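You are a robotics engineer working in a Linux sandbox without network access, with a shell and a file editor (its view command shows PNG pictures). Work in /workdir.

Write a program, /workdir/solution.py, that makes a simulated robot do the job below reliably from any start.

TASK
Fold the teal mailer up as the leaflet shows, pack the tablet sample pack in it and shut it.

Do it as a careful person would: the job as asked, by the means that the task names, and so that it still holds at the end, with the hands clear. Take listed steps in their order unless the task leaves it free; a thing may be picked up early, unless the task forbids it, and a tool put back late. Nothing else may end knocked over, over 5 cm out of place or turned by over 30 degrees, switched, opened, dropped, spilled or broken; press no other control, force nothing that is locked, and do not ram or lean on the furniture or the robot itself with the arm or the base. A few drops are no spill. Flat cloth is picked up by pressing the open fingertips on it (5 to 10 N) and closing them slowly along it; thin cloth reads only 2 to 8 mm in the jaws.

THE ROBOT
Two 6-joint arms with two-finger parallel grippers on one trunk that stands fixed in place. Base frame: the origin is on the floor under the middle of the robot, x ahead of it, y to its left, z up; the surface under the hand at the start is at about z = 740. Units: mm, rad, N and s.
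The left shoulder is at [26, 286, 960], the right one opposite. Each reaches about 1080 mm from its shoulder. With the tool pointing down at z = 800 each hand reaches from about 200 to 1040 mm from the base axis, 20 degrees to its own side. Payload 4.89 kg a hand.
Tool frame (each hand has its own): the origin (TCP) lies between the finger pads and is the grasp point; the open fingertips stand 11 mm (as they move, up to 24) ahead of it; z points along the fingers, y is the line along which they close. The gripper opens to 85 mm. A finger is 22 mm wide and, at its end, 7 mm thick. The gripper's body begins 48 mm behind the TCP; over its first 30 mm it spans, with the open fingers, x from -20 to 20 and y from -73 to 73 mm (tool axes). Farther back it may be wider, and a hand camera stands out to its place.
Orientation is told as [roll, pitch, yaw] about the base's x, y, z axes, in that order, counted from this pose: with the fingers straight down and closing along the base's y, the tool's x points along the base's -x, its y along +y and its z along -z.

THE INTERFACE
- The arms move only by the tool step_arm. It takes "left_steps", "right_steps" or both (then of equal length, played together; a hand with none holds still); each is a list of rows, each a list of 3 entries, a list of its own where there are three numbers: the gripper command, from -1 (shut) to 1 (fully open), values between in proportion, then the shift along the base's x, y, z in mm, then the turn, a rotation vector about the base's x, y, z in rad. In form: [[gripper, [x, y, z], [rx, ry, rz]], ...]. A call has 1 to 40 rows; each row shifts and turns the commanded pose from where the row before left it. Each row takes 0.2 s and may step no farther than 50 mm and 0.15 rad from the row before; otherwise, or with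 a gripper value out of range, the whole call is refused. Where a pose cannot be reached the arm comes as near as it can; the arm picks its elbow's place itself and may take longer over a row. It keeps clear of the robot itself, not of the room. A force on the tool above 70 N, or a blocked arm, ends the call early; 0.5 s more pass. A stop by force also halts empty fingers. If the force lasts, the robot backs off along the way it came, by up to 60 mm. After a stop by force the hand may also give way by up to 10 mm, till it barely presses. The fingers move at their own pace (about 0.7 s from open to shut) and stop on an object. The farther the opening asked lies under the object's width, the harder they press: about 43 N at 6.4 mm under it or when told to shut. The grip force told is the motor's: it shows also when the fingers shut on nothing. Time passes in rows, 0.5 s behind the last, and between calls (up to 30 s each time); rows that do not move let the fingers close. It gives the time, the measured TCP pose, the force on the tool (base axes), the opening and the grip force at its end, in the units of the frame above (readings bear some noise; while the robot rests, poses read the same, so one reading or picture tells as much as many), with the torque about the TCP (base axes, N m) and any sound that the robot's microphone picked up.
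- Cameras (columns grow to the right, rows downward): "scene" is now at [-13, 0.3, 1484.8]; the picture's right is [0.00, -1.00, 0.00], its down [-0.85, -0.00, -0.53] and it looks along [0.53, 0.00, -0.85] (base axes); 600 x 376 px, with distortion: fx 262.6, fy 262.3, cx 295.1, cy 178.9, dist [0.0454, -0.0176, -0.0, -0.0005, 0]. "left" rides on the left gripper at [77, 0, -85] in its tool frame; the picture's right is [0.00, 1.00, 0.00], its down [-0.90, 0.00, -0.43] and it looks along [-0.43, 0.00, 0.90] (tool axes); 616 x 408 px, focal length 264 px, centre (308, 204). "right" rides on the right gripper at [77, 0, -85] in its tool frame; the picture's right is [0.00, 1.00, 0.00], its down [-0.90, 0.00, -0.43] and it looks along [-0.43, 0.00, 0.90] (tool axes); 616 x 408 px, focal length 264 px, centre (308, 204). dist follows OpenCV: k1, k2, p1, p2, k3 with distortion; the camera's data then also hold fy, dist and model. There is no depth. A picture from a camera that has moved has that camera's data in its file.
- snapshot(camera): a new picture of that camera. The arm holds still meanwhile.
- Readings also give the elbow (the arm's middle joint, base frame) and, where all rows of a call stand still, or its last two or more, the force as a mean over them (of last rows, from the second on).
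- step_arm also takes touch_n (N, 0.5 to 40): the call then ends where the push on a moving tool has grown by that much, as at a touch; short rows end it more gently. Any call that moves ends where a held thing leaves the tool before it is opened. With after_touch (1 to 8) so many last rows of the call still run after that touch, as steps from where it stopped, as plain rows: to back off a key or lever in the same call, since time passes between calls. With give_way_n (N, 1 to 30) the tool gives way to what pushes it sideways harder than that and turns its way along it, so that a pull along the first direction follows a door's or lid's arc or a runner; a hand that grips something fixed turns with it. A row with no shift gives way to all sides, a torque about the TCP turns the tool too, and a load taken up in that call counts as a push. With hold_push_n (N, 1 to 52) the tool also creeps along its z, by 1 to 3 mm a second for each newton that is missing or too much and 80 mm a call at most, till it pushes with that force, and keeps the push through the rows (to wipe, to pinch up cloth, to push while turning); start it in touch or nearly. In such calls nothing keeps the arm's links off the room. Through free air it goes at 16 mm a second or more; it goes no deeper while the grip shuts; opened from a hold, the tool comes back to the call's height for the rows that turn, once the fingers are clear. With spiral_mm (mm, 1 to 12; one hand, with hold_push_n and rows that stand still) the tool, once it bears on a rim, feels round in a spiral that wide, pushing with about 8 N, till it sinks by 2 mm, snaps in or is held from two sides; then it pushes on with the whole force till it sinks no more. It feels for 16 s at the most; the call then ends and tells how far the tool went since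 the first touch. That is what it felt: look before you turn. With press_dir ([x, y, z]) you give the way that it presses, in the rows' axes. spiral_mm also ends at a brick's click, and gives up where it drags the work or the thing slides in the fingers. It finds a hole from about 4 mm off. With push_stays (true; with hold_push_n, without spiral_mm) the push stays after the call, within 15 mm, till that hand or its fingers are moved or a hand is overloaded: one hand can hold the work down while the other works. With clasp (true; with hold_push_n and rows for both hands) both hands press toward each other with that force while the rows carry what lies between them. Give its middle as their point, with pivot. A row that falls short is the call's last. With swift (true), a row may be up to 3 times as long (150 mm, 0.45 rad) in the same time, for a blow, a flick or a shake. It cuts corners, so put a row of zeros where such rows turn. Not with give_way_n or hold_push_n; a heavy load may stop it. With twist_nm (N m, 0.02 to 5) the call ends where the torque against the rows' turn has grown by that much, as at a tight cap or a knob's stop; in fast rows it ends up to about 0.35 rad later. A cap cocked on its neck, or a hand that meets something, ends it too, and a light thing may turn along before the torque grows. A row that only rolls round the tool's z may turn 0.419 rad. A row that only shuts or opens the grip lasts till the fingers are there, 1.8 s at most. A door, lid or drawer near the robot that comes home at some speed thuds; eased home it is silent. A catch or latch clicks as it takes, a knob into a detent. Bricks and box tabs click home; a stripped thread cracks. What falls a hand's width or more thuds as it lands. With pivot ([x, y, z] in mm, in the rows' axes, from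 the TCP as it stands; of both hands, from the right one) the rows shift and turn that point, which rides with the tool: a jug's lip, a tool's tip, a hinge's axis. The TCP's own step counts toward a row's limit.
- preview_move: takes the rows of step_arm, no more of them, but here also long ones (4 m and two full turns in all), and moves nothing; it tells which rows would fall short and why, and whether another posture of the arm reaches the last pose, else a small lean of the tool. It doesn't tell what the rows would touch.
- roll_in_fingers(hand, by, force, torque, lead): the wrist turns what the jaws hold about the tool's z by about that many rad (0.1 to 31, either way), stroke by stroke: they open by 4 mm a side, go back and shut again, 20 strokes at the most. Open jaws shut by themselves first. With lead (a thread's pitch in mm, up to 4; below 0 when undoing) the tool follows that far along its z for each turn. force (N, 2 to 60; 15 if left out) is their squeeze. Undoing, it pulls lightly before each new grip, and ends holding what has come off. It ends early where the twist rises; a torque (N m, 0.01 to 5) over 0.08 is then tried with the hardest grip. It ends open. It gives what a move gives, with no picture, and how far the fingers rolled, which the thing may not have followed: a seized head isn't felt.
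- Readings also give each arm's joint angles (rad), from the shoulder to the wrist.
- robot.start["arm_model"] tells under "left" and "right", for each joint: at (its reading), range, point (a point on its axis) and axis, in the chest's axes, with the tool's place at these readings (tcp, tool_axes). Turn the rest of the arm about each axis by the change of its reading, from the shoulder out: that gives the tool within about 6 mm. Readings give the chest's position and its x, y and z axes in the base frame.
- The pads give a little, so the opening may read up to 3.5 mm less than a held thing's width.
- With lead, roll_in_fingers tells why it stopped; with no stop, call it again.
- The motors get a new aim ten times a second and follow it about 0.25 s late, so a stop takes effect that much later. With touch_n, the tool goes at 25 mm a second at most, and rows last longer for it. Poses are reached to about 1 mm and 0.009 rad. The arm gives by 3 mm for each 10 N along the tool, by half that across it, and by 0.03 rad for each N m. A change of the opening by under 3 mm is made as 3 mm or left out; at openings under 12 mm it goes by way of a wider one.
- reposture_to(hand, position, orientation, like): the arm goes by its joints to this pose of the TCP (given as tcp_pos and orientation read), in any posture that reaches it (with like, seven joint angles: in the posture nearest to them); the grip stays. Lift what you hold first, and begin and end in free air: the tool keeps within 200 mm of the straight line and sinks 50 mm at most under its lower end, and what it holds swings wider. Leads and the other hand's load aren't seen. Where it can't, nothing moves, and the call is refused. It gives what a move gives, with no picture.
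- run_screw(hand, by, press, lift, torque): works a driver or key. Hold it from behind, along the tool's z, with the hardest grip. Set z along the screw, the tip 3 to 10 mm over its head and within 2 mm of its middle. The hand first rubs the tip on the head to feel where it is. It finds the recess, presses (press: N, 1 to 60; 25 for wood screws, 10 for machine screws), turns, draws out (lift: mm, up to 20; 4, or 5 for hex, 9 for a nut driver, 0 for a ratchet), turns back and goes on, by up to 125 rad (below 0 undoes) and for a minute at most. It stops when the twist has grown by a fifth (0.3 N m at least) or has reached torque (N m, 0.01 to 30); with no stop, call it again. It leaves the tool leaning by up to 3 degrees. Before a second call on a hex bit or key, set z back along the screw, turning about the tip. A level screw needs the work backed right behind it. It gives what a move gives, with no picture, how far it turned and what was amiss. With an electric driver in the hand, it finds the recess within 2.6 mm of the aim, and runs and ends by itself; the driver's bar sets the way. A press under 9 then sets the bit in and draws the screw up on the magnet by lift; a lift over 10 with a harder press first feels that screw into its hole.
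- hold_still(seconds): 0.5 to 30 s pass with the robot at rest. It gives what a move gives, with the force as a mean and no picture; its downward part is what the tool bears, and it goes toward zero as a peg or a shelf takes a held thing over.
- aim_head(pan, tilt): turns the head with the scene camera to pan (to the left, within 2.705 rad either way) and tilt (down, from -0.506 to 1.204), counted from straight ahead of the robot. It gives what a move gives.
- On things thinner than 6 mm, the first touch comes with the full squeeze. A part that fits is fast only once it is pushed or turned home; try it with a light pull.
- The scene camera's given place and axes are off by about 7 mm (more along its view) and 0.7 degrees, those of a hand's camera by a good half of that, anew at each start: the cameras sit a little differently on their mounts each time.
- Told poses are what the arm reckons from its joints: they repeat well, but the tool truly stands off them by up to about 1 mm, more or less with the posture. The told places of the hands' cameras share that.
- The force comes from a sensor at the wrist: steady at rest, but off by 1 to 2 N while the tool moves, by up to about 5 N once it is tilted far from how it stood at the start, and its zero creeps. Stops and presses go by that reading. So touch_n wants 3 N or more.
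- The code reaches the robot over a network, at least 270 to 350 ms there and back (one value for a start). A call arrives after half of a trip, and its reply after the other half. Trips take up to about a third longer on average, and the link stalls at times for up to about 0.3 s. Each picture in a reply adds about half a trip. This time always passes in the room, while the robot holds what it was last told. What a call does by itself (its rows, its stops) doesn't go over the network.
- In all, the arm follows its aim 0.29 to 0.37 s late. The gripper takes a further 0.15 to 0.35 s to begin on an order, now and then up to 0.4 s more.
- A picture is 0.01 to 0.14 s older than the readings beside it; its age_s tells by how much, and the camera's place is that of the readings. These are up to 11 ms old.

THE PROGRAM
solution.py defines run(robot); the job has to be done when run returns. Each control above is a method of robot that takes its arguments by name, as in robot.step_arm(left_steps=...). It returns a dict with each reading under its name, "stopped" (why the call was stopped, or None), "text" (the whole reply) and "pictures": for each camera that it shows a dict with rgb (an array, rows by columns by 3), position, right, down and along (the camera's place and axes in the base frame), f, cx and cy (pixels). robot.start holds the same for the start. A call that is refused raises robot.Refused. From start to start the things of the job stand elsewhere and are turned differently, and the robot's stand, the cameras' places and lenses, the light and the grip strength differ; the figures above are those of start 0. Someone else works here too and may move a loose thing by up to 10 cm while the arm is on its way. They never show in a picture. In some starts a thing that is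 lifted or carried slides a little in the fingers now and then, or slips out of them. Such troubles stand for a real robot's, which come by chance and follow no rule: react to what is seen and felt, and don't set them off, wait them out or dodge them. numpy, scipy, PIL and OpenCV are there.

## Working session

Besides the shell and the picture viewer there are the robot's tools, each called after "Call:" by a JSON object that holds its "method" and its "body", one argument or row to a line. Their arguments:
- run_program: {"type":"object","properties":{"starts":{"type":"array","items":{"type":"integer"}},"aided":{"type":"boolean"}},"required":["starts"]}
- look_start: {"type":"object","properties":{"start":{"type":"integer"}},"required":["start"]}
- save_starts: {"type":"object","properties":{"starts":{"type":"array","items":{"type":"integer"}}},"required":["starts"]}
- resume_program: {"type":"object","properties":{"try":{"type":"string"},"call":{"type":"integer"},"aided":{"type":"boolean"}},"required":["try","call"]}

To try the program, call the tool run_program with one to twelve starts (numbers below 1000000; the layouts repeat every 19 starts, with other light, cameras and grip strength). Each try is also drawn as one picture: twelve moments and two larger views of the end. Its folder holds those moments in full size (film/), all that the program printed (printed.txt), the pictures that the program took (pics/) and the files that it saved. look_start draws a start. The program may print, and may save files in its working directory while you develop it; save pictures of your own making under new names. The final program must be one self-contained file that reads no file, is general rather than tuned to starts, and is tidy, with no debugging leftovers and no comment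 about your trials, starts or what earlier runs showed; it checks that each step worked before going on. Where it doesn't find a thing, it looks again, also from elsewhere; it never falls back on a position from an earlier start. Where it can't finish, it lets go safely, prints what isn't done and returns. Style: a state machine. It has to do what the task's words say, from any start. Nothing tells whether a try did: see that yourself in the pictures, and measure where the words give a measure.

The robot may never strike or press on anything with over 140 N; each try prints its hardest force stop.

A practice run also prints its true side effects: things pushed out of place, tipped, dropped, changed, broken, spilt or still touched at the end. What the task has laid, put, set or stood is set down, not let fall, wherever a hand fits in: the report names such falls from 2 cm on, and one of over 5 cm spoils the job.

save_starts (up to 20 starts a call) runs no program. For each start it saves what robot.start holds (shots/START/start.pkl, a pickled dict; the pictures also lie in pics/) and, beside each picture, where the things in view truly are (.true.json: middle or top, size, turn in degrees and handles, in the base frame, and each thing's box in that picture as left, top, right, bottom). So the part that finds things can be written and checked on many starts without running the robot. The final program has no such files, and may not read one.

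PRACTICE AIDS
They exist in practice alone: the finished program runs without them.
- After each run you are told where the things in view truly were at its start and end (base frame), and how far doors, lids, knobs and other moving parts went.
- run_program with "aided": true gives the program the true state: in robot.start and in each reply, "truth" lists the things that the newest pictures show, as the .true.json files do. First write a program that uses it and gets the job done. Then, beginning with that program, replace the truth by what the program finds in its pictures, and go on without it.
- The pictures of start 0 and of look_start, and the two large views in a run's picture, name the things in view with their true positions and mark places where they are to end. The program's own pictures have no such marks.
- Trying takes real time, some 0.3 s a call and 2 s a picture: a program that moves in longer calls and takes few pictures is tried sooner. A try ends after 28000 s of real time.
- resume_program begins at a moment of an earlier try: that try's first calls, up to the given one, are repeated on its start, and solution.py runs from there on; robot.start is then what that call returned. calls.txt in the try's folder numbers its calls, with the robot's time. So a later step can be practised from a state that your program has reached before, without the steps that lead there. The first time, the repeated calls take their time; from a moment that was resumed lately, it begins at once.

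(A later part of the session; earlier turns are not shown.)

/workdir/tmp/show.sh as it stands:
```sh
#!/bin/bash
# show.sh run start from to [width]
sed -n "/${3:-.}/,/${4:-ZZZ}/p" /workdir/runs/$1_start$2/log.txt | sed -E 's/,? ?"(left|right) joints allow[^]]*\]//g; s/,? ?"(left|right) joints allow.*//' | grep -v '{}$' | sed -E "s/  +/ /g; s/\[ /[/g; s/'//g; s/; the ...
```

```bash
cd /workdir && for s in 0 1 9 12; do echo $s; tmp/show.sh 028 $s "=back_wall" "=ears" | grep -E "tilted|under|raised|hold |over|held|back up|=ears" | sed 's/ w[0-9]*//g; s/Lfe=-6//; s/Rfe=-6//' | cut -c1-130; done; echo 4;  tmp/show.sh 028 4 "=back_wall" "=ears" | sed 's/ w[0-9]*//g; s/Lfe=-6//; s/Rfe=-6//' | head -30 | cut -c1-140
```

```text
0
122.3 tilted l[0,-1,-1] r[2,1,2] [-3 -1 22] 0 9 F=90  Lbe=2 Lo=4 Lt=2 Li=2 
130.4 under l[-4,-5,35] r[2,1,1] [-5 -1 2] 1 0 F=83 B=3 lid=2  
134.0 raised l[-4,-4,35] r[3,2,2] [-5 -1 2] 1 0 F=83 B=74 lid=11  
143.2 hold l[1,-4,39] r[1,0,1] [-5 -1 3] 1 0 F=83 B=32 
150.8 over l[1,-4,39] r[4,7,30] [-5 -1 2] 1 0 F=83 B=144  Lbe=-13 Rbe=-13
159.6 held l[1,-4,39] r[2,1,13] [-5 -1 2] 1 0 F=81 B=156 lid=-2  Lbe=-58 Rbe=-58
162.5 back up l[1,-4,39] r[2,-1,1] [-5 -1 3] 1 0 F=81 B=92  Lbe=-28 Rbe=-28
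 #67 164.1 {stopped: stopped in row 3 (left hand): the held thing left the tool, stoppe
168.7 =ears right #71 l[0,0,-1] r[2,1,1] [0 -1 3] 1 0  Lbe=-28  Rbe=-28
1
117.5 tilted l[0,0,0] r[2,0,1] [-1 -1 22] 0 9 F=90 Lfe=-10 Lbe=2 Lo=4 Lt=2 Rfe=-10
125.9 under l[-2,-2,33] r[2,0,0] [-3 1 2] 1 0 F=85 B=4 lid=3 Lfe=-10 Rfe=-10
129.5 raised l[-3,-1,33] r[4,1,0] [-3 1 2] 1 0 F=85 B=76 lid=11 Lfe=-10 Rfe=-10
138.9 hold l[-1,-3,36] r[1,-1,1] [-3 1 3] 1 0 F=85 B=33 Lfe=-10
147.3 over l[-1,-2,36] r[4,7,28] [-3 1 2] 1 0 F=85 B=147 Lfe=-10 Lbe=-22 Rbe=-22
156.1 held l[-1,-3,37] r[2,3,12] [-3 1 2] 1 0 F=78 B=158 lid=-5 Lfe=-10 Lbe=-65 Rbe=-65
159.1 back up l[-1,-3,37] r[2,-3,0] [-3 1 3] 1 0 F=78 B=94 Lfe=-10 Lbe=-34 Rbe=-34
 #62 160.6 {stopped: stopped in row 3 (left hand): the held thing left the tool, stoppe
165.2 =ears right #66 l[-1,1,1] r[1,1,0] [-1 0 3] 1 0 Lfe=-10 Lbe=-34 Rfe=-10 Rbe=-34
9
120.2 tilted l[0,0,0] r[1,-1,-1] [0 -2 24] -1 9 F=90 Lfe=-8 Lbe=2 Lo=4 Lt=2 Rfe=-8
128.6 under l[-4,-2,33] r[1,0,0] [-3 -2 3] 0 0 F=84 B=3 lid=2 Lfe=-7 Rfe=-7
132.2 raised l[-5,-2,33] r[1,1,0] [-3 -2 3] 0 0 F=84 B=73 lid=11 Lfe=-7 Rfe=-7
141.4 hold l[-3,-4,36] r[1,-1,-1] [-3 -2 4] 0 0 F=84 B=31 Lfe=-7
149.0 over l[-3,-4,34] r[4,7,28] [-3 -2 3] 0 0 F=84 B=143 Lfe=-7 Lbe=-11 Rbe=-11
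157.9 held l[-2,-4,34] r[1,1,15] [-3 -3 3] 0 0 F=83 B=155 Lfe=-7 Lbe=-52 Rbe=-52
160.8 back up l[-3,-4,34] r[1,-2,0] [-3 -2 4] 0 0 F=83 B=91 Lfe=-7 Lbe=-24 Rbe=-24
 #62 162.2 {stopped: stopped in row 3 (left hand): the held thing left the tool, stoppe
166.8 =ears right #66 l[-1,0,0] r[1,0,0] [0 0 4] 1 0 Lfe=-7 Lbe=-24 Rfe=-7 Rbe=-24
12
107.4 tilted l[0,1,0] r[0,-1,0] [-3 2 21] 0 9 F=90  Lbe=2 Lo=4 Lt=2 
116.1 under l[-3,-4,32] r[1,-1,-1] [-5 2 1] 1 0 F=84 B=3 lid=2 Lfe=-7 
119.7 raised l[-3,-4,32] r[1,0,0] [-5 2 1] 1 0 F=84 B=76 lid=11 Lfe=-7 
129.3 hold l[-1,-3,36] r[1,0,-1] [-5 2 2] 1 0 F=84 B=33 Lfe=-7
137.0 over l[-1,-3,35] r[3,11,27] [-5 2 1] 1 0 F=84 B=145 Lfe=-7 Lbe=-16 Rbe=-16
145.9 held l[-1,-3,35] r[1,4,10] [-5 2 1] 1 0 F=78 B=158 lid=-4 Lfe=-7 Lbe=-63 Rbe=-63
148.9 back up l[-1,-3,35] r[0,-1,-2] [-5 2 2] 1 0 F=78 B=94 Lfe=-7 Lbe=-32 Rbe=-32
 #57 150.6 {stopped: stopped in row 3 (left hand): the held thing left the tool, stoppe
155.2 =ears right #61 l[0,1,0] r[0,0,0] [0 0 2] 0 0 Lfe=-7 Lbe=-32  Rbe=-32
4
107.4 =back_wall #48 l[0,0,0] r[0,1,0] [0 -2 6] 0 1 F=89 Lfe=-14 Rfe=-14
 see 2 [0.3 -1. ] -0.0 344 43 Lfe -0/-14 Rfe -0/-14
119.6 tilted l[0,0,0] r[1,2,1] [-3 -1 25] 0 9 F=89 Lfe=-14 Lbe=2 Lo=4 Lt=2 Rfe=-14
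127.9 under l[-5,-4,44] r[0,2,1] [-5 -1 5] 1 0 F=86 B=3 lid=2 Lfe=-14 Rfe=-14
 #56 131.4 {right hand out of reach, approached as far as the arm can: "row 13 (row 13: the armould meet the robots body; short by 23.0 mm a
131.4 raised l[-5,-4,44] r[0,4,1] [-5 -1 5] 1 0 F=86 B=68 lid=11 Lfe=-14 Rfe=-14
141.4 hold l[4,-4,29] r[1,-1,0] [-5 -1 6] 1 0 F=86 B=29 Lfe=-14
149.0 over l[4,-4,28] r[1,-1,0] [-5 -1 6] 1 0 F=86 B=29 Lfe=-14 Rfe=-14
157.8 held l[4,-4,28] r[1,0,0] [-5 -1 6] 1 0 F=86 B=29 Lfe=-14 Rfe=-14
160.8 back up l[4,-4,28] r[2,-1,0] [-5 -1 6] 1 0 F=86 B=23 Lfe=-14
 #62 162.1 {stopped: stopped in row 3 (left hand): the held thing left the tool, stopped
 see 2 [-0.5 -0.9] -0.7 551 63 Lfe -0/-14 Rfe -0/-14
166.8 =back_wall #66 l[-1,1,1] r[0,1,0] [0 -1 6] -1 0 Lfe=-14 Rfe=-14
 see 1 [0.7 -2.4] -0.1 209 14 Lfe -0/-14 Rfe -0/-14
185.8 gripped l[-1,-1,0] r[0,1,0] [1 0 6] 0 0 F=90 B=23 Lfe=-14 Rfe=-14
 see 2 [0.3 -1.6] -0.2 342 42 Lfe -0/-14 Rfe -0/-14
195.1 tilted l[0,1,0] r[0,1,1] [-2 -1 24] 0 9 F=87 B=15 lid=-3 Lfe=-14 Lbe=5 Lo=7 Rfe=-14
203.2 under l[-2,-4,42] r[0,2,1] [-23 58 6] 45 0 F=99 B=25 Lfe=-13 Rfe=-14
 #79 206.9 {right hand out of reach, approached as far as the arm can: "row 13 (row 13: the armould meet the robots body; short by 21.0 mm a
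206.9 raised l[-1,-3,41] r[-1,2,1] [-23 59 6] 45 0 F=99 B=25 Lfe=-13 Rfe=-13
216.1 hold l[1,2,37] r[0,-1,-1] [-107 51 5] 12 0 F=92 B=25 
223.7 over l[0,0,34] r[1,-1,0] [-107 49 5] 12 0 F=94 B=25 Lfe=-5 Rfe=-13
232.5 held l[1,-1,34] r[1,-1,0] [-107 48 5] 12 0 F=95 B=25 Lfe=-5 Rfe=-13
235.4 back up l[2,-2,33] r[2,-1,0] [-107 48 5] 12 0 F=95 B=25 Lfe=-5
 #85 236.8 {stopped: stopped in row 3 (left hand): the held thing left the tool, stopped
 see 2 [-0.3 -1.4] -0.5 633 96 Lfe -0/-10 Lbe -24/1 Rfe -1/-13
 HELPED left back ear
241.4 =back_wall #89 l[-2,0,0] r[0,0,0] [0 -1 5] 0 0 F=86 B=25 Lfe=-10 Rfe=-13
 see 1 [0.3 -1.5] -0.3 204 16 Lfe -1/-10 Rfe -1/-13
259.6 gripped l[-1,-1,0] r[1,0,0] [1 0 6] 0 0 F=90 B=25 Lfe=-10 Rfe=-13
```

```bash
cd /workdir && F='s/ w[0-9]*//g; s/ [LR](fe|be|o|t|i)=-?[0-9]+//g; s/ [LR][ti] [0-9/]+//g'; for s in 0 1 9 12; do echo $s; tmp/show.sh 028 $s "=tuck" ZZZ 250 | sed -E "$F" | awk '/=shut/{n++} n<2' | cut -c1-130; done
```

```text
0
491.0 =tuck #204 l[-2,0,15] r[1,0,2] [0 -1 3] 1 0 F=90 B=89 Lw=96
 see 2 [0.1 -1.3] 0.8 312 56 Rw 120/94
 HELPED righting
517.6 forked l[0,0,-1] r[3,-2,21] [0 -1 2] 1 0 F=90 B=89 Lw=96 Rw=94
521.4 tuck over l[0,-2,6] r[2,1,20] [0 1 2] 0 0 F=90 B=85 tuck=84 lid=-18 Lw=96 Rw=94
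525.0 tuck l[-1,0,-1] r[1,1,19] [-1 0 2] 1 0 F=90 B=89 tuck=42 lid=-5 Lw=96 Rw=94
 see 2 [0.9 -1.6] 0.8 286 87 tuck 30/42
 HELPED tuck
525.0 =shut #216 l[-1,0,-1] r[1,1,19] [1 -2 2] 1 0 F=90 B=89 tuck=42 lid=-5 Lw=96 Rw=94
536.9 cornered l[0,0,5] r[2,1,19] [1 -2 2] 1 0 F=90 B=91 tuck=111 lid=5 Lw=96 Rw=94
540.1 entered l[2,0,1] r[2,2,19] [1 -2 2] 1 0 F=90 B=91 tuck=115 lid=68 Lw=96 Rw=94
543.8 down l[0,0,2] r[2,1,18] [1 -2 2] 1 0 F=89 B=91 tuck=89 lid=90 Lw=96 Rw=94
551.6 shut l[0,0,-1] r[3,1,19] [1 -2 2] 1 0 F=89 B=91 tuck=89 lid=90 Lw=96 Rw=94
 see 1 [-0.1 -0.9] 0.7 629 57 lid 84/90
1
494.7 =tuck #199 l[-1,0,19] r[1,1,0] [-1 -1 3] 0 0 F=90 B=89 Lw=94
 see 1 [-0.9 -1.6] 0.8 306 13 Rw 114/96
520.5 forked l[0,0,1] r[1,-2,21] [-1 -2 2] 1 0 F=90 B=89 Lw=94 Rw=96
525.1 tuck over l[1,-1,6] r[2,0,20] [-1 -1 2] 0 0 F=90 B=85 tuck=82 lid=-16 Lw=94 Rw=96
528.8 tuck l[1,2,0] r[2,2,20] [-2 -2 2] 1 0 F=90 B=89 tuck=40 lid=-5 Lw=94 Rw=96
 see 2 [0.1 -2. ] 0.4 323 44 tuck 31/40 Rw 113/96
 HELPED tuck
528.8 =shut #211 l[1,2,0] r[2,2,20] [0 -2 2] 0 0 F=90 B=89 tuck=40 lid=-5 Lw=94 Rw=96
540.5 cornered l[-1,3,5] r[2,2,19] [0 -2 2] 0 0 F=90 B=91 tuck=32 lid=-2 Lw=94 Rw=96
543.7 entered l[1,-3,7] r[1,2,18] [0 -2 2] 0 0 F=90 B=90 tuck=29 lid=65 Lw=94 Rw=96
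 #214 547.1 {stopped: stopped in row 8 (left hand): the held thing left the tool, stopped in row 8 (left hand): the held thing lef
549.5 down l[3,-2,5] r[1,3,22] [-1 2 2] -2 0 F=90 B=90 tuck=-86 lid=92 Lw=94 Rw=96
557.4 shut l[0,0,0] r[2,2,23] [-1 2 2] -2 0 F=90 B=90 tuck=-49 lid=55 Lw=94 Rw=96
 see 2 [-23.5 76.2] 38.3 30 604 lid -1/48 tuck 88/-72 Rw 113/96
 HELPED pose the mailer does not show as expected
 HELPED tuck
 HELPED lid
9
495.5 =tuck #199 l[-2,1,16] r[0,-1,-1] [1 -1 4] 0 0 F=90 B=89 Lw=95 Rw=96
 see 1 [-0.3 -1.9] 0.6 294 16
521.2 forked l[0,0,-1] r[3,-4,21] [0 -2 3] 1 0 F=90 B=89 Lw=95 Rw=96
525.0 tuck over l[2,1,7] r[2,-2,20] [0 -1 3] 1 0 F=90 B=85 tuck=78 lid=-17 Lw=95 Rw=96
528.6 tuck l[0,2,-1] r[1,-1,19] [-2 -2 3] 2 0 F=90 B=89 tuck=38 lid=-4 Lw=95 Rw=96
 see 2 [0.7 -1.3] 0.1 331 46 Rw 101/96
528.6 =shut #211 l[0,2,-1] r[1,-1,19] [1 -1 3] 0 0 F=90 B=89 tuck=38 lid=-4 Lw=95 Rw=96
539.9 cornered l[-1,1,-1] r[2,-1,19] [1 -2 3] 0 0 F=90 B=91 tuck=39 lid=16 Lw=95 Rw=96
543.3 entered l[0,3,1] r[1,-1,19] [1 -2 3] 0 0 F=90 B=91 tuck=39 lid=85 Lw=95 Rw=96
547.1 down l[-1,1,8] r[2,-1,19] [1 -2 3] 0 0 F=90 B=91 tuck=33 lid=87 Lw=95 Rw=96
555.0 shut l[-1,-1,-1] r[2,-1,18] [1 -2 3] 0 0 F=90 B=91 tuck=32 lid=53 Lw=95 Rw=96
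 see 2 [0.1 -1.1] -0.1 609 88 tuck 81/32 Rw 101/96
 HELPED tuck
12
543.2 =tuck #228 l[-5,0,15] r[0,0,0] [1 0 2] 0 0 F=90 B=89 Lw=96
 see 1 [0.3 -1.6] 0.1 296 7 Lw 118/96
568.9 forked l[0,1,0] r[3,-5,24] [0 -2 1] 0 0 F=90 B=89 Lw=96 Rw=96
572.7 tuck over l[1,-4,4] r[2,-2,24] [0 -1 1] -1 0 F=90 B=85 tuck=77 lid=-16 Lw=96 Rw=96
576.3 tuck l[1,-1,-1] r[0,0,22] [-2 -3 1] 1 0 F=90 B=89 tuck=37 lid=-4 Lw=96 Rw=96
 see 2 [0.2 -1.6] -0.3 294 58 tuck 32/37 Lw 118/96 Rw 101/96
576.3 =shut #240 l[1,-1,-1] r[0,0,22] [0 -2 1] 0 0 F=90 B=89 tuck=37 lid=-4 Lw=96 Rw=96
588.7 cornered l[-1,8,9] r[1,0,22] [0 -2 1] 0 0 F=90 B=91 tuck=84 lid=-10 Lw=96 Rw=96
592.0 entered l[-2,-8,13] r[1,1,21] [0 -2 1] 0 0 F=90 B=88 tuck=85 lid=60 Lw=96 Rw=96
 #243 595.3 {stopped: stopped in row 12 (left hand): the held thing left the tool, stopped in row 12 (left hand): the held thing l
598.2 down l[-9,-13,23] r[4,10,20] [9 32 1] -9 0 F=90 B=89 tuck=-26 lid=92 Lw=96 Rw=96
 #246 605.7 {stopped: stopped in row 7 (left hand): the held thing left the tool, stopped in row 7 (left hand): the held thing lef
607.5 shut l[0,1,0] r[3,8,21] [9 33 2] -9 0 F=89 B=90 tuck=-3 lid=57 Lw=96 Rw=96
 see 2 [0. -0.8] 0.1 603 124 lid 49/56 tuck 86/-1 Lw 118/96 Rw 102/96
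 HELPED tuck
```

```bash
cd /workdir && F='s/ w[0-9]*//g; s/ [LR][ti] [0-9/]+//g; s/ Lfe -?[01]\/-[0-9]+//; s/ Rfe -?[01]\/-[0-9]+//'; tmp/show.sh 028 4 "#137" ZZZ 250 | sed -E "$F" | grep -v "ear \|gripped\|see [12] .*[0-9] *$" | cut -c1-135; echo; tmp/show.sh 028 12 "=pack" "=wing" 250 | sed -E 's/ [LRFB][a-z]*=[0-9]+//g; s/ [LR][ti] [0-9/]+//g'  | cut -c1-110
```

```text
395.6 =back_wall #137 l[-1,0,1] r[0,2,0] [0 -1 6] 0 1 Rfe=-13
419.1 tilted l[-1,0,1] r[1,1,3] [-3 0 26] 0 9 F=89 B=13 lid=-3 Lo=3 Lt=4 Li=2 Rfe=-13
427.5 under l[-5,-3,41] r[1,2,2] [-3 1 5] -1 0 F=86 B=17 lid=-2 Rfe=-13
 #150 431.1 {right hand out of reach, approached as far as the arm can: "row 13 (row 13: the armould meet the robots body; short by 21.
431.1 raised l[-4,-3,41] r[0,4,1] [-3 1 5] -1 0 F=86 B=71 lid=8 Rfe=-13
440.4 hold l[2,-3,29] r[2,-1,0] [-3 1 6] -1 0 F=86 B=32
448.0 over l[1,-4,27] r[2,5,19] [-3 -2 5] -1 0 F=86 B=138 lid=27 Lbe=-3 Rbe=-3
456.9 held l[0,-4,27] r[2,4,17] [-3 -2 5] -1 0 F=85 B=140 lid=24 Lbe=-8 Rbe=-8
460.6 back up l[0,-4,27] r[2,-1,0] [-3 -2 6] -1 0 F=85 B=84 lid=25
 #156 462.0 {stopped: stopped in row 3 (left hand): the held thing left the tool, stopped
466.7 =ears right #160 l[-1,0,1] r[-1,1,0] [0 -1 6] 0 0 Rfe=-13
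487.6 carried l[0,-2,0] r[1,0,0] [1 0 6] 0 1 F=89 B=83 lid=25 Rfe=-13
514.5 ears l[-2,-1,15] r[1,1,0] [0 -1 6] 0 0 F=90 B=81 lid=25 Rfe=86 Rbe=86
514.5 =ears left #178 l[-2,-1,15] r[1,1,0] [0 -2 6] 0 0 F=90 B=81 lid=25 Rfe=86 Rbe=86
561.5 ears l[-1,0,1] r[1,-3,14] [0 0 6] 0 0 F=90 B=80 lid=25 Lfe=88 Lbe=85 Rfe=86 Rbe=86
561.5 =straighten #196 l[-1,0,1] r[1,-3,14] [0 -1 6] 0 0 F=90 B=80 lid=25 Lfe=88 Lbe=85 Rfe=86 Rbe=86
579.9 nudged l[-1,5,3] r[1,-5,14] [-1 -1 6] 0 0 F=90 B=92 lid=24 Lfe=88 Lbe=85 Rfe=86 Rbe=86
584.6 =side left #206 l[0,0,1] r[1,-5,15] [0 -2 6] -1 0 F=90 B=85 lid=24 Lfe=88 Lbe=85 Rfe=86 Rbe=86
 #211 597.5 {stopped: stopped in row 12 (left hand): the force on the tool passed its limit at 70 N (the readings are from after the st
597.5 TROUBLE stopped in row 12 (left hand): the force on the tool passed its limit at 70 N (the readings are from after the stop) l[-2
 #212 599.1 {, stops so far: 1, the hardest at 70 N}
 #213 601.0 {, stops so far: 1, the hardest at 70 N}
 #214 603.5 {, stops so far: 1, the hardest at 70 N}
 #215 607.0 {, stops so far: 1, the hardest at 70 N}
607.0 =side left #218 l[-1,0,2] r[0,0,0] [0 -1 5] -1 0 lid=24 Lfe=88 Lbe=85 Rfe=86 Rbe=86
 #219 610.8 {, stops so far: 1, the hardest at 70 N}
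 #220 614.4 {, stops so far: 1, the hardest at 70 N}
 #223 620.2 {, stops so far: 1, the hardest at 70 N}

363.2 =pack #147 l[0,0,17] w3 r[0,0,0] w0 [1 -1 2] 0 0
 see 1 [0.7 -1.6] 0.1 298 9
 pack True 1.78 [1.3 0.5 14.1] -1.0
 pack True 1.67 [1. 0.2 14.1] 1.0
389.7 picked l[0,0,-1] w52 r[2,-3,20] w0 [1 -2 1] 0 0
 #158 392.3 {stopped: stopped in row 6 (left hand): the held thing left the tool, stopped in row 6 (left hand)
392.3 TROUBLE stopped in row 6 (left hand): the held thing left the tool l[-1,0,1] w41 r[2,-1,2] w0 [0 -2 1] 0
 see 1 [0.1 -1.3] -0.2 662 42
402.2 =pack #165 l[-1,1,1] w0 r[0,0,0] w0 [0 -1 1] 0 0
 see 1 [0.5 -1.9] 0.0 294 10
 pack True 1.57 [1.5 0.9 14.1] -0.5
 pack True 1.67 [2.1 0.4 14.1] -0.5
422.7 picked l[0,0,-1] w52 r[2,-4,25] w0 [0 -2 1] 0 0
 #175 426.8 {stopped: stopped in row 13 (left hand): the held thing left the tool, stopped in row 13 (left han
426.8 TROUBLE stopped in row 13 (left hand): the held thing left the tool l[0,0,0] w40 r[1,0,4] w0 [-1 -1 1] 0
 see 1 [-0.2 -1. ] -0.2 640 45
436.8 =pack #182 l[-1,1,1] w0 r[0,0,0] w0 [0 -1 1] 0 0
 see 1 [0.1 -1.7] 0.1 279 15
 pack True 1.72 [1.1 2.2 14.1] -1.0
 pack True 1.64 [2. 0.4 14.1] 0.5
457.3 picked l[0,1,-1] w52 r[3,-5,26] w0 [0 -2 1] 0 0
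462.5 down l[0,-1,1] w52 r[3,-3,25] w0 [0 -2 1] 0 0 lid=-4
468.5 packed l[0,0,1] w0 r[3,-2,25] w0 [0 -1 1] 0 0
 see 1 [0.4 -1.7] -0.1 646 41
472.3 =pack #197 l[-1,1,0] w0 r[0,0,0] w0 [0 -2 1] 0 0
472.3 inside [-1. 2. 3.] l[-1,1,0] w0 r[0,0,0] w0 [0 -2 1] 0 0
472.3 =wing left #197 l[-1,1,0] w0 r[0,0,0] w0 [0 -2 1] 0 0
```

```bash
cd /workdir && for s in 0 1 9 12; do echo $s; tmp/show.sh 028 $s "=ears left" "=pack" 250 | grep -E "=str|nudged|=side|rolled|pinched|seated|side |pressed|heard" | sed -E 's/ w[0-9]*//g; s/ [LR][fb]e=-?[0-9]+//g; s/ F=(89|90|91)//; s/ Lo=(89|90) Lt=9. Li=8.( R)/\2/' | cut -c1-100 | head -$((s==0?26:s==12?26:0)); done; grep -c "click" runs/028_start*/log.txt
```

```text
0
262.0 =straighten #107 l[1,0,-1] r[2,-1,15] [-1 0 3] 0 0 B=84
276.8 nudged l[0,0,-1] r[-1,-2,16] [0 0 3] 1 0 B=92
281.6 =side left #117 l[0,0,-1] r[-1,-1,16] [0 0 3] 1 0 B=92
301.6 rolled l[1,0,2] r[4,-2,17] [1 1 2] 0 0 B=90 Lo=89 Lt=98 Li=50
304.4 pinched l[2,-2,-3] r[2,-2,18] [1 1 3] 0 0 B=89 Lo=90 Lt=72 Li=108
307.0 seated l[-2,-3,13] r[3,-1,18] [1 1 2] 0 0 B=89 Lo=90 Lt=72 Li=108
309.1 side l[0,1,-1] r[4,-1,17] [1 1 3] 0 0 B=89 Lo=90 Lt=75 Li=104
 #129 314.1 {, heard: click, click}
314.1 pressed l[-4,-8,40] r[3,1,15] [1 1 2] 0 0 B=89 Lo=90 Lt=94 Li=86
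317.8 =side right #134 l[0,0,-1] r[2,-1,18] [-2 0 3] 1 0 B=89 Lo=90 Lt=93 Li=86
355.9 rolled l[-4,0,18] r[4,0,4] [0 0 2] 0 0 B=90 Ro=89 Rt=98 Ri=49
358.6 pinched l[-2,0,18] r[3,1,0] [1 0 3] 0 0 B=90 Ro=90 Rt=71 Ri=109
361.0 seated l[-1,0,20] r[3,-3,20] [1 0 2] 0 0 B=90 Ro=90 Rt=71 Ri=109
363.2 side l[-2,0,18] r[1,0,1] [1 0 3] 0 0 B=90 Ro=90 Rt=76 Ri=103
 #152 368.1 {, heard: click, click}
368.1 pressed l[-1,1,18] r[1,-8,36] [1 0 2] 0 0 B=90 Ro=90 Rt=94 Ri=86
1
9
12
247.6 =straighten #97 l[-1,1,0] r[3,-2,16] [0 -1 2] 0 0 B=84
265.4 nudged l[-3,2,1] r[0,-3,16] [0 1 2] 0 0 B=92
270.2 =side left #107 l[-1,1,0] r[2,-1,12] [0 -1 2] 0 0 B=92
290.4 rolled l[1,1,2] r[0,-2,18] [0 2 1] 0 0 B=90 Lo=89 Lt=98 Li=50
293.2 pinched l[2,0,-1] r[-1,-1,16] [0 2 2] 0 1 B=90 Lo=90 Lt=69 Li=109
295.9 seated l[-1,-3,15] r[1,1,14] [0 2 1] 0 0 B=90 Lo=90 Lt=72 Li=109
298.1 side l[0,0,0] r[1,0,17] [0 2 2] 0 0 B=90 Lo=90 Lt=75 Li=104
 #119 303.1 {, heard: click, click}
303.1 pressed l[0,-8,38] r[-1,1,15] [0 2 1] 0 0 B=90 Lo=90 Lt=94 Li=86
307.0 =side right #124 l[0,1,0] r[2,0,14] [-1 -2 2] 0 0 B=90 Lo=90 Lt=93 Li=86
346.6 rolled l[-3,-1,19] r[0,0,2] [-1 0 2] 0 0 B=90 Ro=89 Rt=98 Ri=49
349.4 pinched l[-2,-2,19] r[-3,1,-2] [0 0 2] 0 0 B=90 Ro=90 Rt=70 Ri=108
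352.1 seated l[0,-1,21] r[1,-4,14] [0 1 1] 0 0 B=90 Ro=90 Rt=71 Ri=109
354.3 side l[0,0,18] r[1,0,0] [0 1 2] 0 0 B=90 Ro=90 Rt=75 Ri=104
 #142 359.3 {, heard: click, click}
359.3 pressed l[-1,1,17] r[2,-6,31] [0 1 1] 0 0 B=90 Ro=90 Rt=94 Ri=86
runs/028_start0/log.txt:2
runs/028_start1/log.txt:2
runs/028_start10/log.txt:0
runs/028_start12/log.txt:2
runs/028_start4/log.txt:0
runs/028_start9/log.txt:2
```

```bash
cd /workdir; ls; wc -l parts/*.py sim/*.py; cat mk.sh; cat build.py; cat tmp/m_3.txt | tail -30
```

```text
__pycache__
build.py
lib0.py
mk.sh
parts
pics
runs
shots
sim
solution.py
start0
tmp
    81 parts/aid.py
   449 parts/folds.py
   295 parts/job.py
   178 parts/motion.py
   151 parts/plan.py
   376 parts/vision.py
    16 sim/dev.py
   228 sim/local.py
    12 sim/m1.py
    10 sim/m2.py
    16 sim/p1.py
     8 sim/p2.py
    13 sim/p3.py
    22 sim/swept.py
    10 sim/swept2.py
     6 sim/t0.py
     7 sim/t1.py
     4 sim/t2.py
    10 sim/t3.py
     6 sim/t4.py
    15 sim/v1.py
    21 sim/vdev.py
    77 sim/world.py
  2011 total
#!/bin/bash
# mk.sh ['extra python lines']
cd /workdir; python build.py parts/motion.py parts/folds.py parts/vision.py parts/plan.py parts/job.py parts/aid.py; printf "%b\n" "$1" >> solution.py; python -c "import ast;ast.parse(open('solution.py').read())"
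import sys,re
out=[]
for f in sys.argv[1:]:
    s=open(f).read()
    s=re.sub(r'^from (motion|folds|vision|model|aid|job|plan) import \*\n','',s,flags=re.M)
    out.append(s.strip('\n'))
open('/workdir/solution.py','w').write('\n\n\n'.join(out)+'\n')
291.6 =side right
      see 2 [-0.1 -3.5] 0.5 214 28 Li 94/90
      see 2 [ 0.3 -0.5] 0.1 383 51 Li 94/90
      before rolled   ! HANDS -4.9; r L4 | tuck flap 17.1
      before pinched   ! HANDS -24.2; r L4 | tuck flap 9.1
      before seated   ! HANDS -17.0; r L4 | tuck flap 8.9
      before side   ! HANDS -16.8; r L4 | tuck flap 16.1
      before pressed   ! HANDS -16.7
      see 2 [ 0.1 -0.5] 0.2 341 53 Lt 86/90 Rt 86/90 Ri 94/90
333.5 =pack    
      before =pack   ! HANDS -15.8
      see 1 [ 0.2 -0.6] 0.3 295 19 Lt 86/90 Ri 94/90
      see 2 [-0.3  0.1] 0.2 637 73 Lt 86/90 Rt 86/90 Ri 94/90
371.3 =pack    
371.3 inside [0. 2. 3.]
371.3 =wing left
      see 1 [ 0.1 -2.7] 0.2 252 17 Lt 86/90 Rt 86/90 Ri 94/90
      see 2 [-0.1  0.5] 0.1 351 65 Lt 86/90 Rt 86/90 Ri 94/90
      see 2 [-0.1  0.5] 0.1 393 66 Lt 86/90 Li 94/90
394.8 =wing right
      see 2 [-0.2 -3.5] 1.1 221 46 Lt 86/90 Li 94/90
      see 2 [ 0.1 -0.5] 0.2 315 52 Lt 86/90
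      see 2 [ 0.2 -0.6] 0.2 357 48 Ri 94/90
423.0 =tuck    
      see 1 [ 0.6 -0.3] 0.0 324 16 Ri 94/90
      see 1 [ 0.6 -0.6] 0.4 381 23 Ri 94/90
447.2 =shut    
      see 1 [-0.2 -0.5] 0.1 630 59 F 90/85 Ri 94/90
The mailer is folded, packed and shut.
sim 473 real 377 peak 41
```

```bash
cd /workdir; cat parts/motion.py
```

```text
import re
from collections import Counter, namedtuple
from contextlib import suppress

import cv2
import numpy as np
from scipy.linalg import block_diag
from scipy.spatial.transform import Rotation

HANDS = ("left", "right")
X, Y, Z = np.eye(3)
TOOL_DOWN = np.diag([-1.0, 1.0, -1.0])
OPEN = 85.0
STIFFNESS = 2.3            # N for each mm that a hand is told to go into a surface
FAST, STEADY, SLOW, CREEP = 50.0, 20.0, 8.0, 3.0   # mm a row


class Trouble(Exception):
    """A step did not go as planned."""


def sin(degrees):
    return np.sin(np.radians(degrees))


def cos(degrees):
    return np.cos(np.radians(degrees))


def vec(*values):
    return np.array(values, float)


def unit(v):
    return np.asarray(v, float) / np.linalg.norm(v)


def turn(axis, degrees):
    return cv2.Rodrigues(np.radians(degrees) * np.asarray(axis, float))[0]


def wrap(degrees):
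    return (degrees + 180.0) % 360.0 - 180.0


def steps(first, last, most):
    """Evenly spaced values from first to last, no farther apart than most."""
    return np.linspace(first, last, int(np.ceil(abs(last - first) / most)) + 1)


def leaning(toward, degrees):
    """The direction of a tool that points down with its wrist leaning toward a side."""
    return -sin(degrees) * unit(toward) - cos(degrees) * Z


def fingertip_reach(opening):
    """How far the fingertips stand ahead of the TCP."""
    return np.sqrt(57.5 ** 2 - (opening / 2 - 5.7) ** 2) - 33.6


Pose = namedtuple("Pose", "tcp axes opening pace")


class Frame:
    """An upright frame on the table; poses of the hands are given in it."""

    def __init__(self, origin, yaw):
        self.origin, self.yaw, self.axes = np.array(origin, float), wrap(yaw), turn(Z, yaw)

    def point(self, local):
        return self.origin + np.asarray(local, float) @ self.axes.T

    def local(self, point):
        return (np.asarray(point, float) - self.origin) @ self.axes

    def near(self, frame, distance, degrees):
        return np.linalg.norm(frame.origin - self.origin) < distance and abs(wrap(frame.yaw - self.yaw)) < degrees

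    def tips(self, point, along, camera, opening=0.0, pace=FAST, finger=None, against=None):
        """The pose with the middle between the fingertips at point.

        finger: the pad's end of the finger on that side is at point instead.
        against: the shut fingertips touch a surface with this normal at point.
        """
        z = unit(along)
        x = unit(camera - z * np.dot(camera, z))
        y = np.cross(z, x)
        tip = np.array(point, float)
        if finger is not None:
            tip -= y * np.sign(y @ finger) * opening / 2
        if against is not None:
            tip += against * (11 * abs(x @ against) + (7 + opening / 2) * abs(y @ against))
        tcp = self.point(tip - z * fingertip_reach(opening))
        return Pose(tcp, self.axes @ np.column_stack([x, y, z]), opening, pace)


def shifted(pose, by, pace=None, opening=None):
    return Pose(pose.tcp + by, pose.axes, pose.opening if opening is None else opening, pace or pose.pace)


class Arms:
    """Turns lists of poses into rows of step_arm and keeps the commanded poses."""

    FREE_YAW = {"left": -30.0, "right": 30.0}   # the middle of each wrist's range

    def __init__(self, robot):
        self.robot, self.reading, self.clicks = robot, robot.start, 0
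        self.pose = {hand: self.measured(hand) for hand in HANDS}

    def read(self, reading):
        self.reading = reading
        self.clicks += (reading.get("heard") or "").count("click")

    def measured(self, hand):
        axes = Rotation.from_euler("xyz", self.reading[hand + "_orientation"]).as_matrix() @ TOOL_DOWN
        return Pose(np.array(self.reading[hand + "_tcp_pos"], float), axes, min(OPEN, self.width(hand)), FAST)

    def width(self, hand):
        return self.reading[hand + "_gripper_width"]

    def force(self, hand):
        return np.array(self.reading[hand + "_contact_force"], float)

    def lean_and_yaw(self, hand, axes):
        """Splits an orientation into a lean from straight down and a yaw within the wrist's range."""
        axis = np.cross(-Z, axes[:, 2])
        lean = axis / max(np.linalg.norm(axis), 1e-9) * np.arccos(np.clip(-axes[2, 2], -1, 1))
        flat = cv2.Rodrigues(-lean)[0] @ axes @ TOOL_DOWN
        middle = self.FREE_YAW[hand]
        return np.append(lean, np.radians(middle + wrap(np.degrees(np.arctan2(flat[1, 0], flat[0, 0])) - middle)))

    def refine(self, hand, way):
        """One pose for each row of the way."""
        poses, last = [], self.pose[hand]
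        for pose in way:
            a, b = self.lean_and_yaw(hand, last.axes), self.lean_and_yaw(hand, pose.axes)
            lean, yaw = np.linalg.norm(b[:2] - a[:2]), abs(b[3] - a[3])
            tilt = max(np.linalg.norm(a[:2]), np.linalg.norm(b[:2]))
            swing = np.sqrt(lean ** 2 + yaw ** 2 + 2 * lean * yaw * np.sin(tilt / 2))
            count = max(1, np.linalg.norm(pose.tcp - last.tcp) / (pose.pace * 0.999), swing / 0.149)
            for share in np.linspace(0, 1, int(np.ceil(count)) + 1)[1:]:
                angles = a + share * (b - a)
                axes = cv2.Rodrigues(angles[:3])[0] @ turn(Z, np.degrees(angles[3])) @ TOOL_DOWN
                poses.append(pose._replace(tcp=last.tcp + share * (pose.tcp - last.tcp), axes=axes))
            last = pose
        return poses

    def rows(self, hand, poses):
        rows = []
        for pose in poses:
            last, self.pose[hand] = self.pose[hand], pose
            rows.append([float(2 * pose.opening / OPEN - 1), (pose.tcp - last.tcp).tolist(),
                         Rotation.from_matrix(pose.axes @ last.axes.T).as_rotvec().tolist()])
        return rows

    def move(self, ways, holding=None):
        """Plays the ways, {hand: poses}, together. holding names a hand that must keep its load."""
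        left = {hand: self.refine(hand, ways.get(hand) or [self.pose[hand]]) for hand in HANDS}
        moving = list(ways)
        while any(left.values()):
            count = min(40, max(map(len, left.values())))
            poses = {hand: (own + (own[-1:] or [self.pose[hand]]) * count)[:count] for hand, own in left.items()}
            self.read(self.robot.step_arm(**{hand + "_steps": self.rows(hand, poses[hand]) for hand in moving}))
            stop = self.reading["stopped"]
            if not stop:
                left = {hand: own[count:] for hand, own in left.items()}
                continue
            row = re.search(r"row (\d+)", stop)
            done = int(row.group(1)) - 1 if row else count - 1
            for hand in HANDS:
                self.pose[hand] = self.measured(hand)._replace(opening=poses[hand][done].opening)
            if "left the tool" not in stop or holding and holding + " hand" in stop:
                raise Trouble(stop)
            left = {hand: self.refine(hand, left[hand][done:] or poses[hand][-1:]) for hand in HANDS}
            moving = HANDS

    def wait(self, seconds):
        self.read(self.robot.hold_still(seconds=seconds))
```

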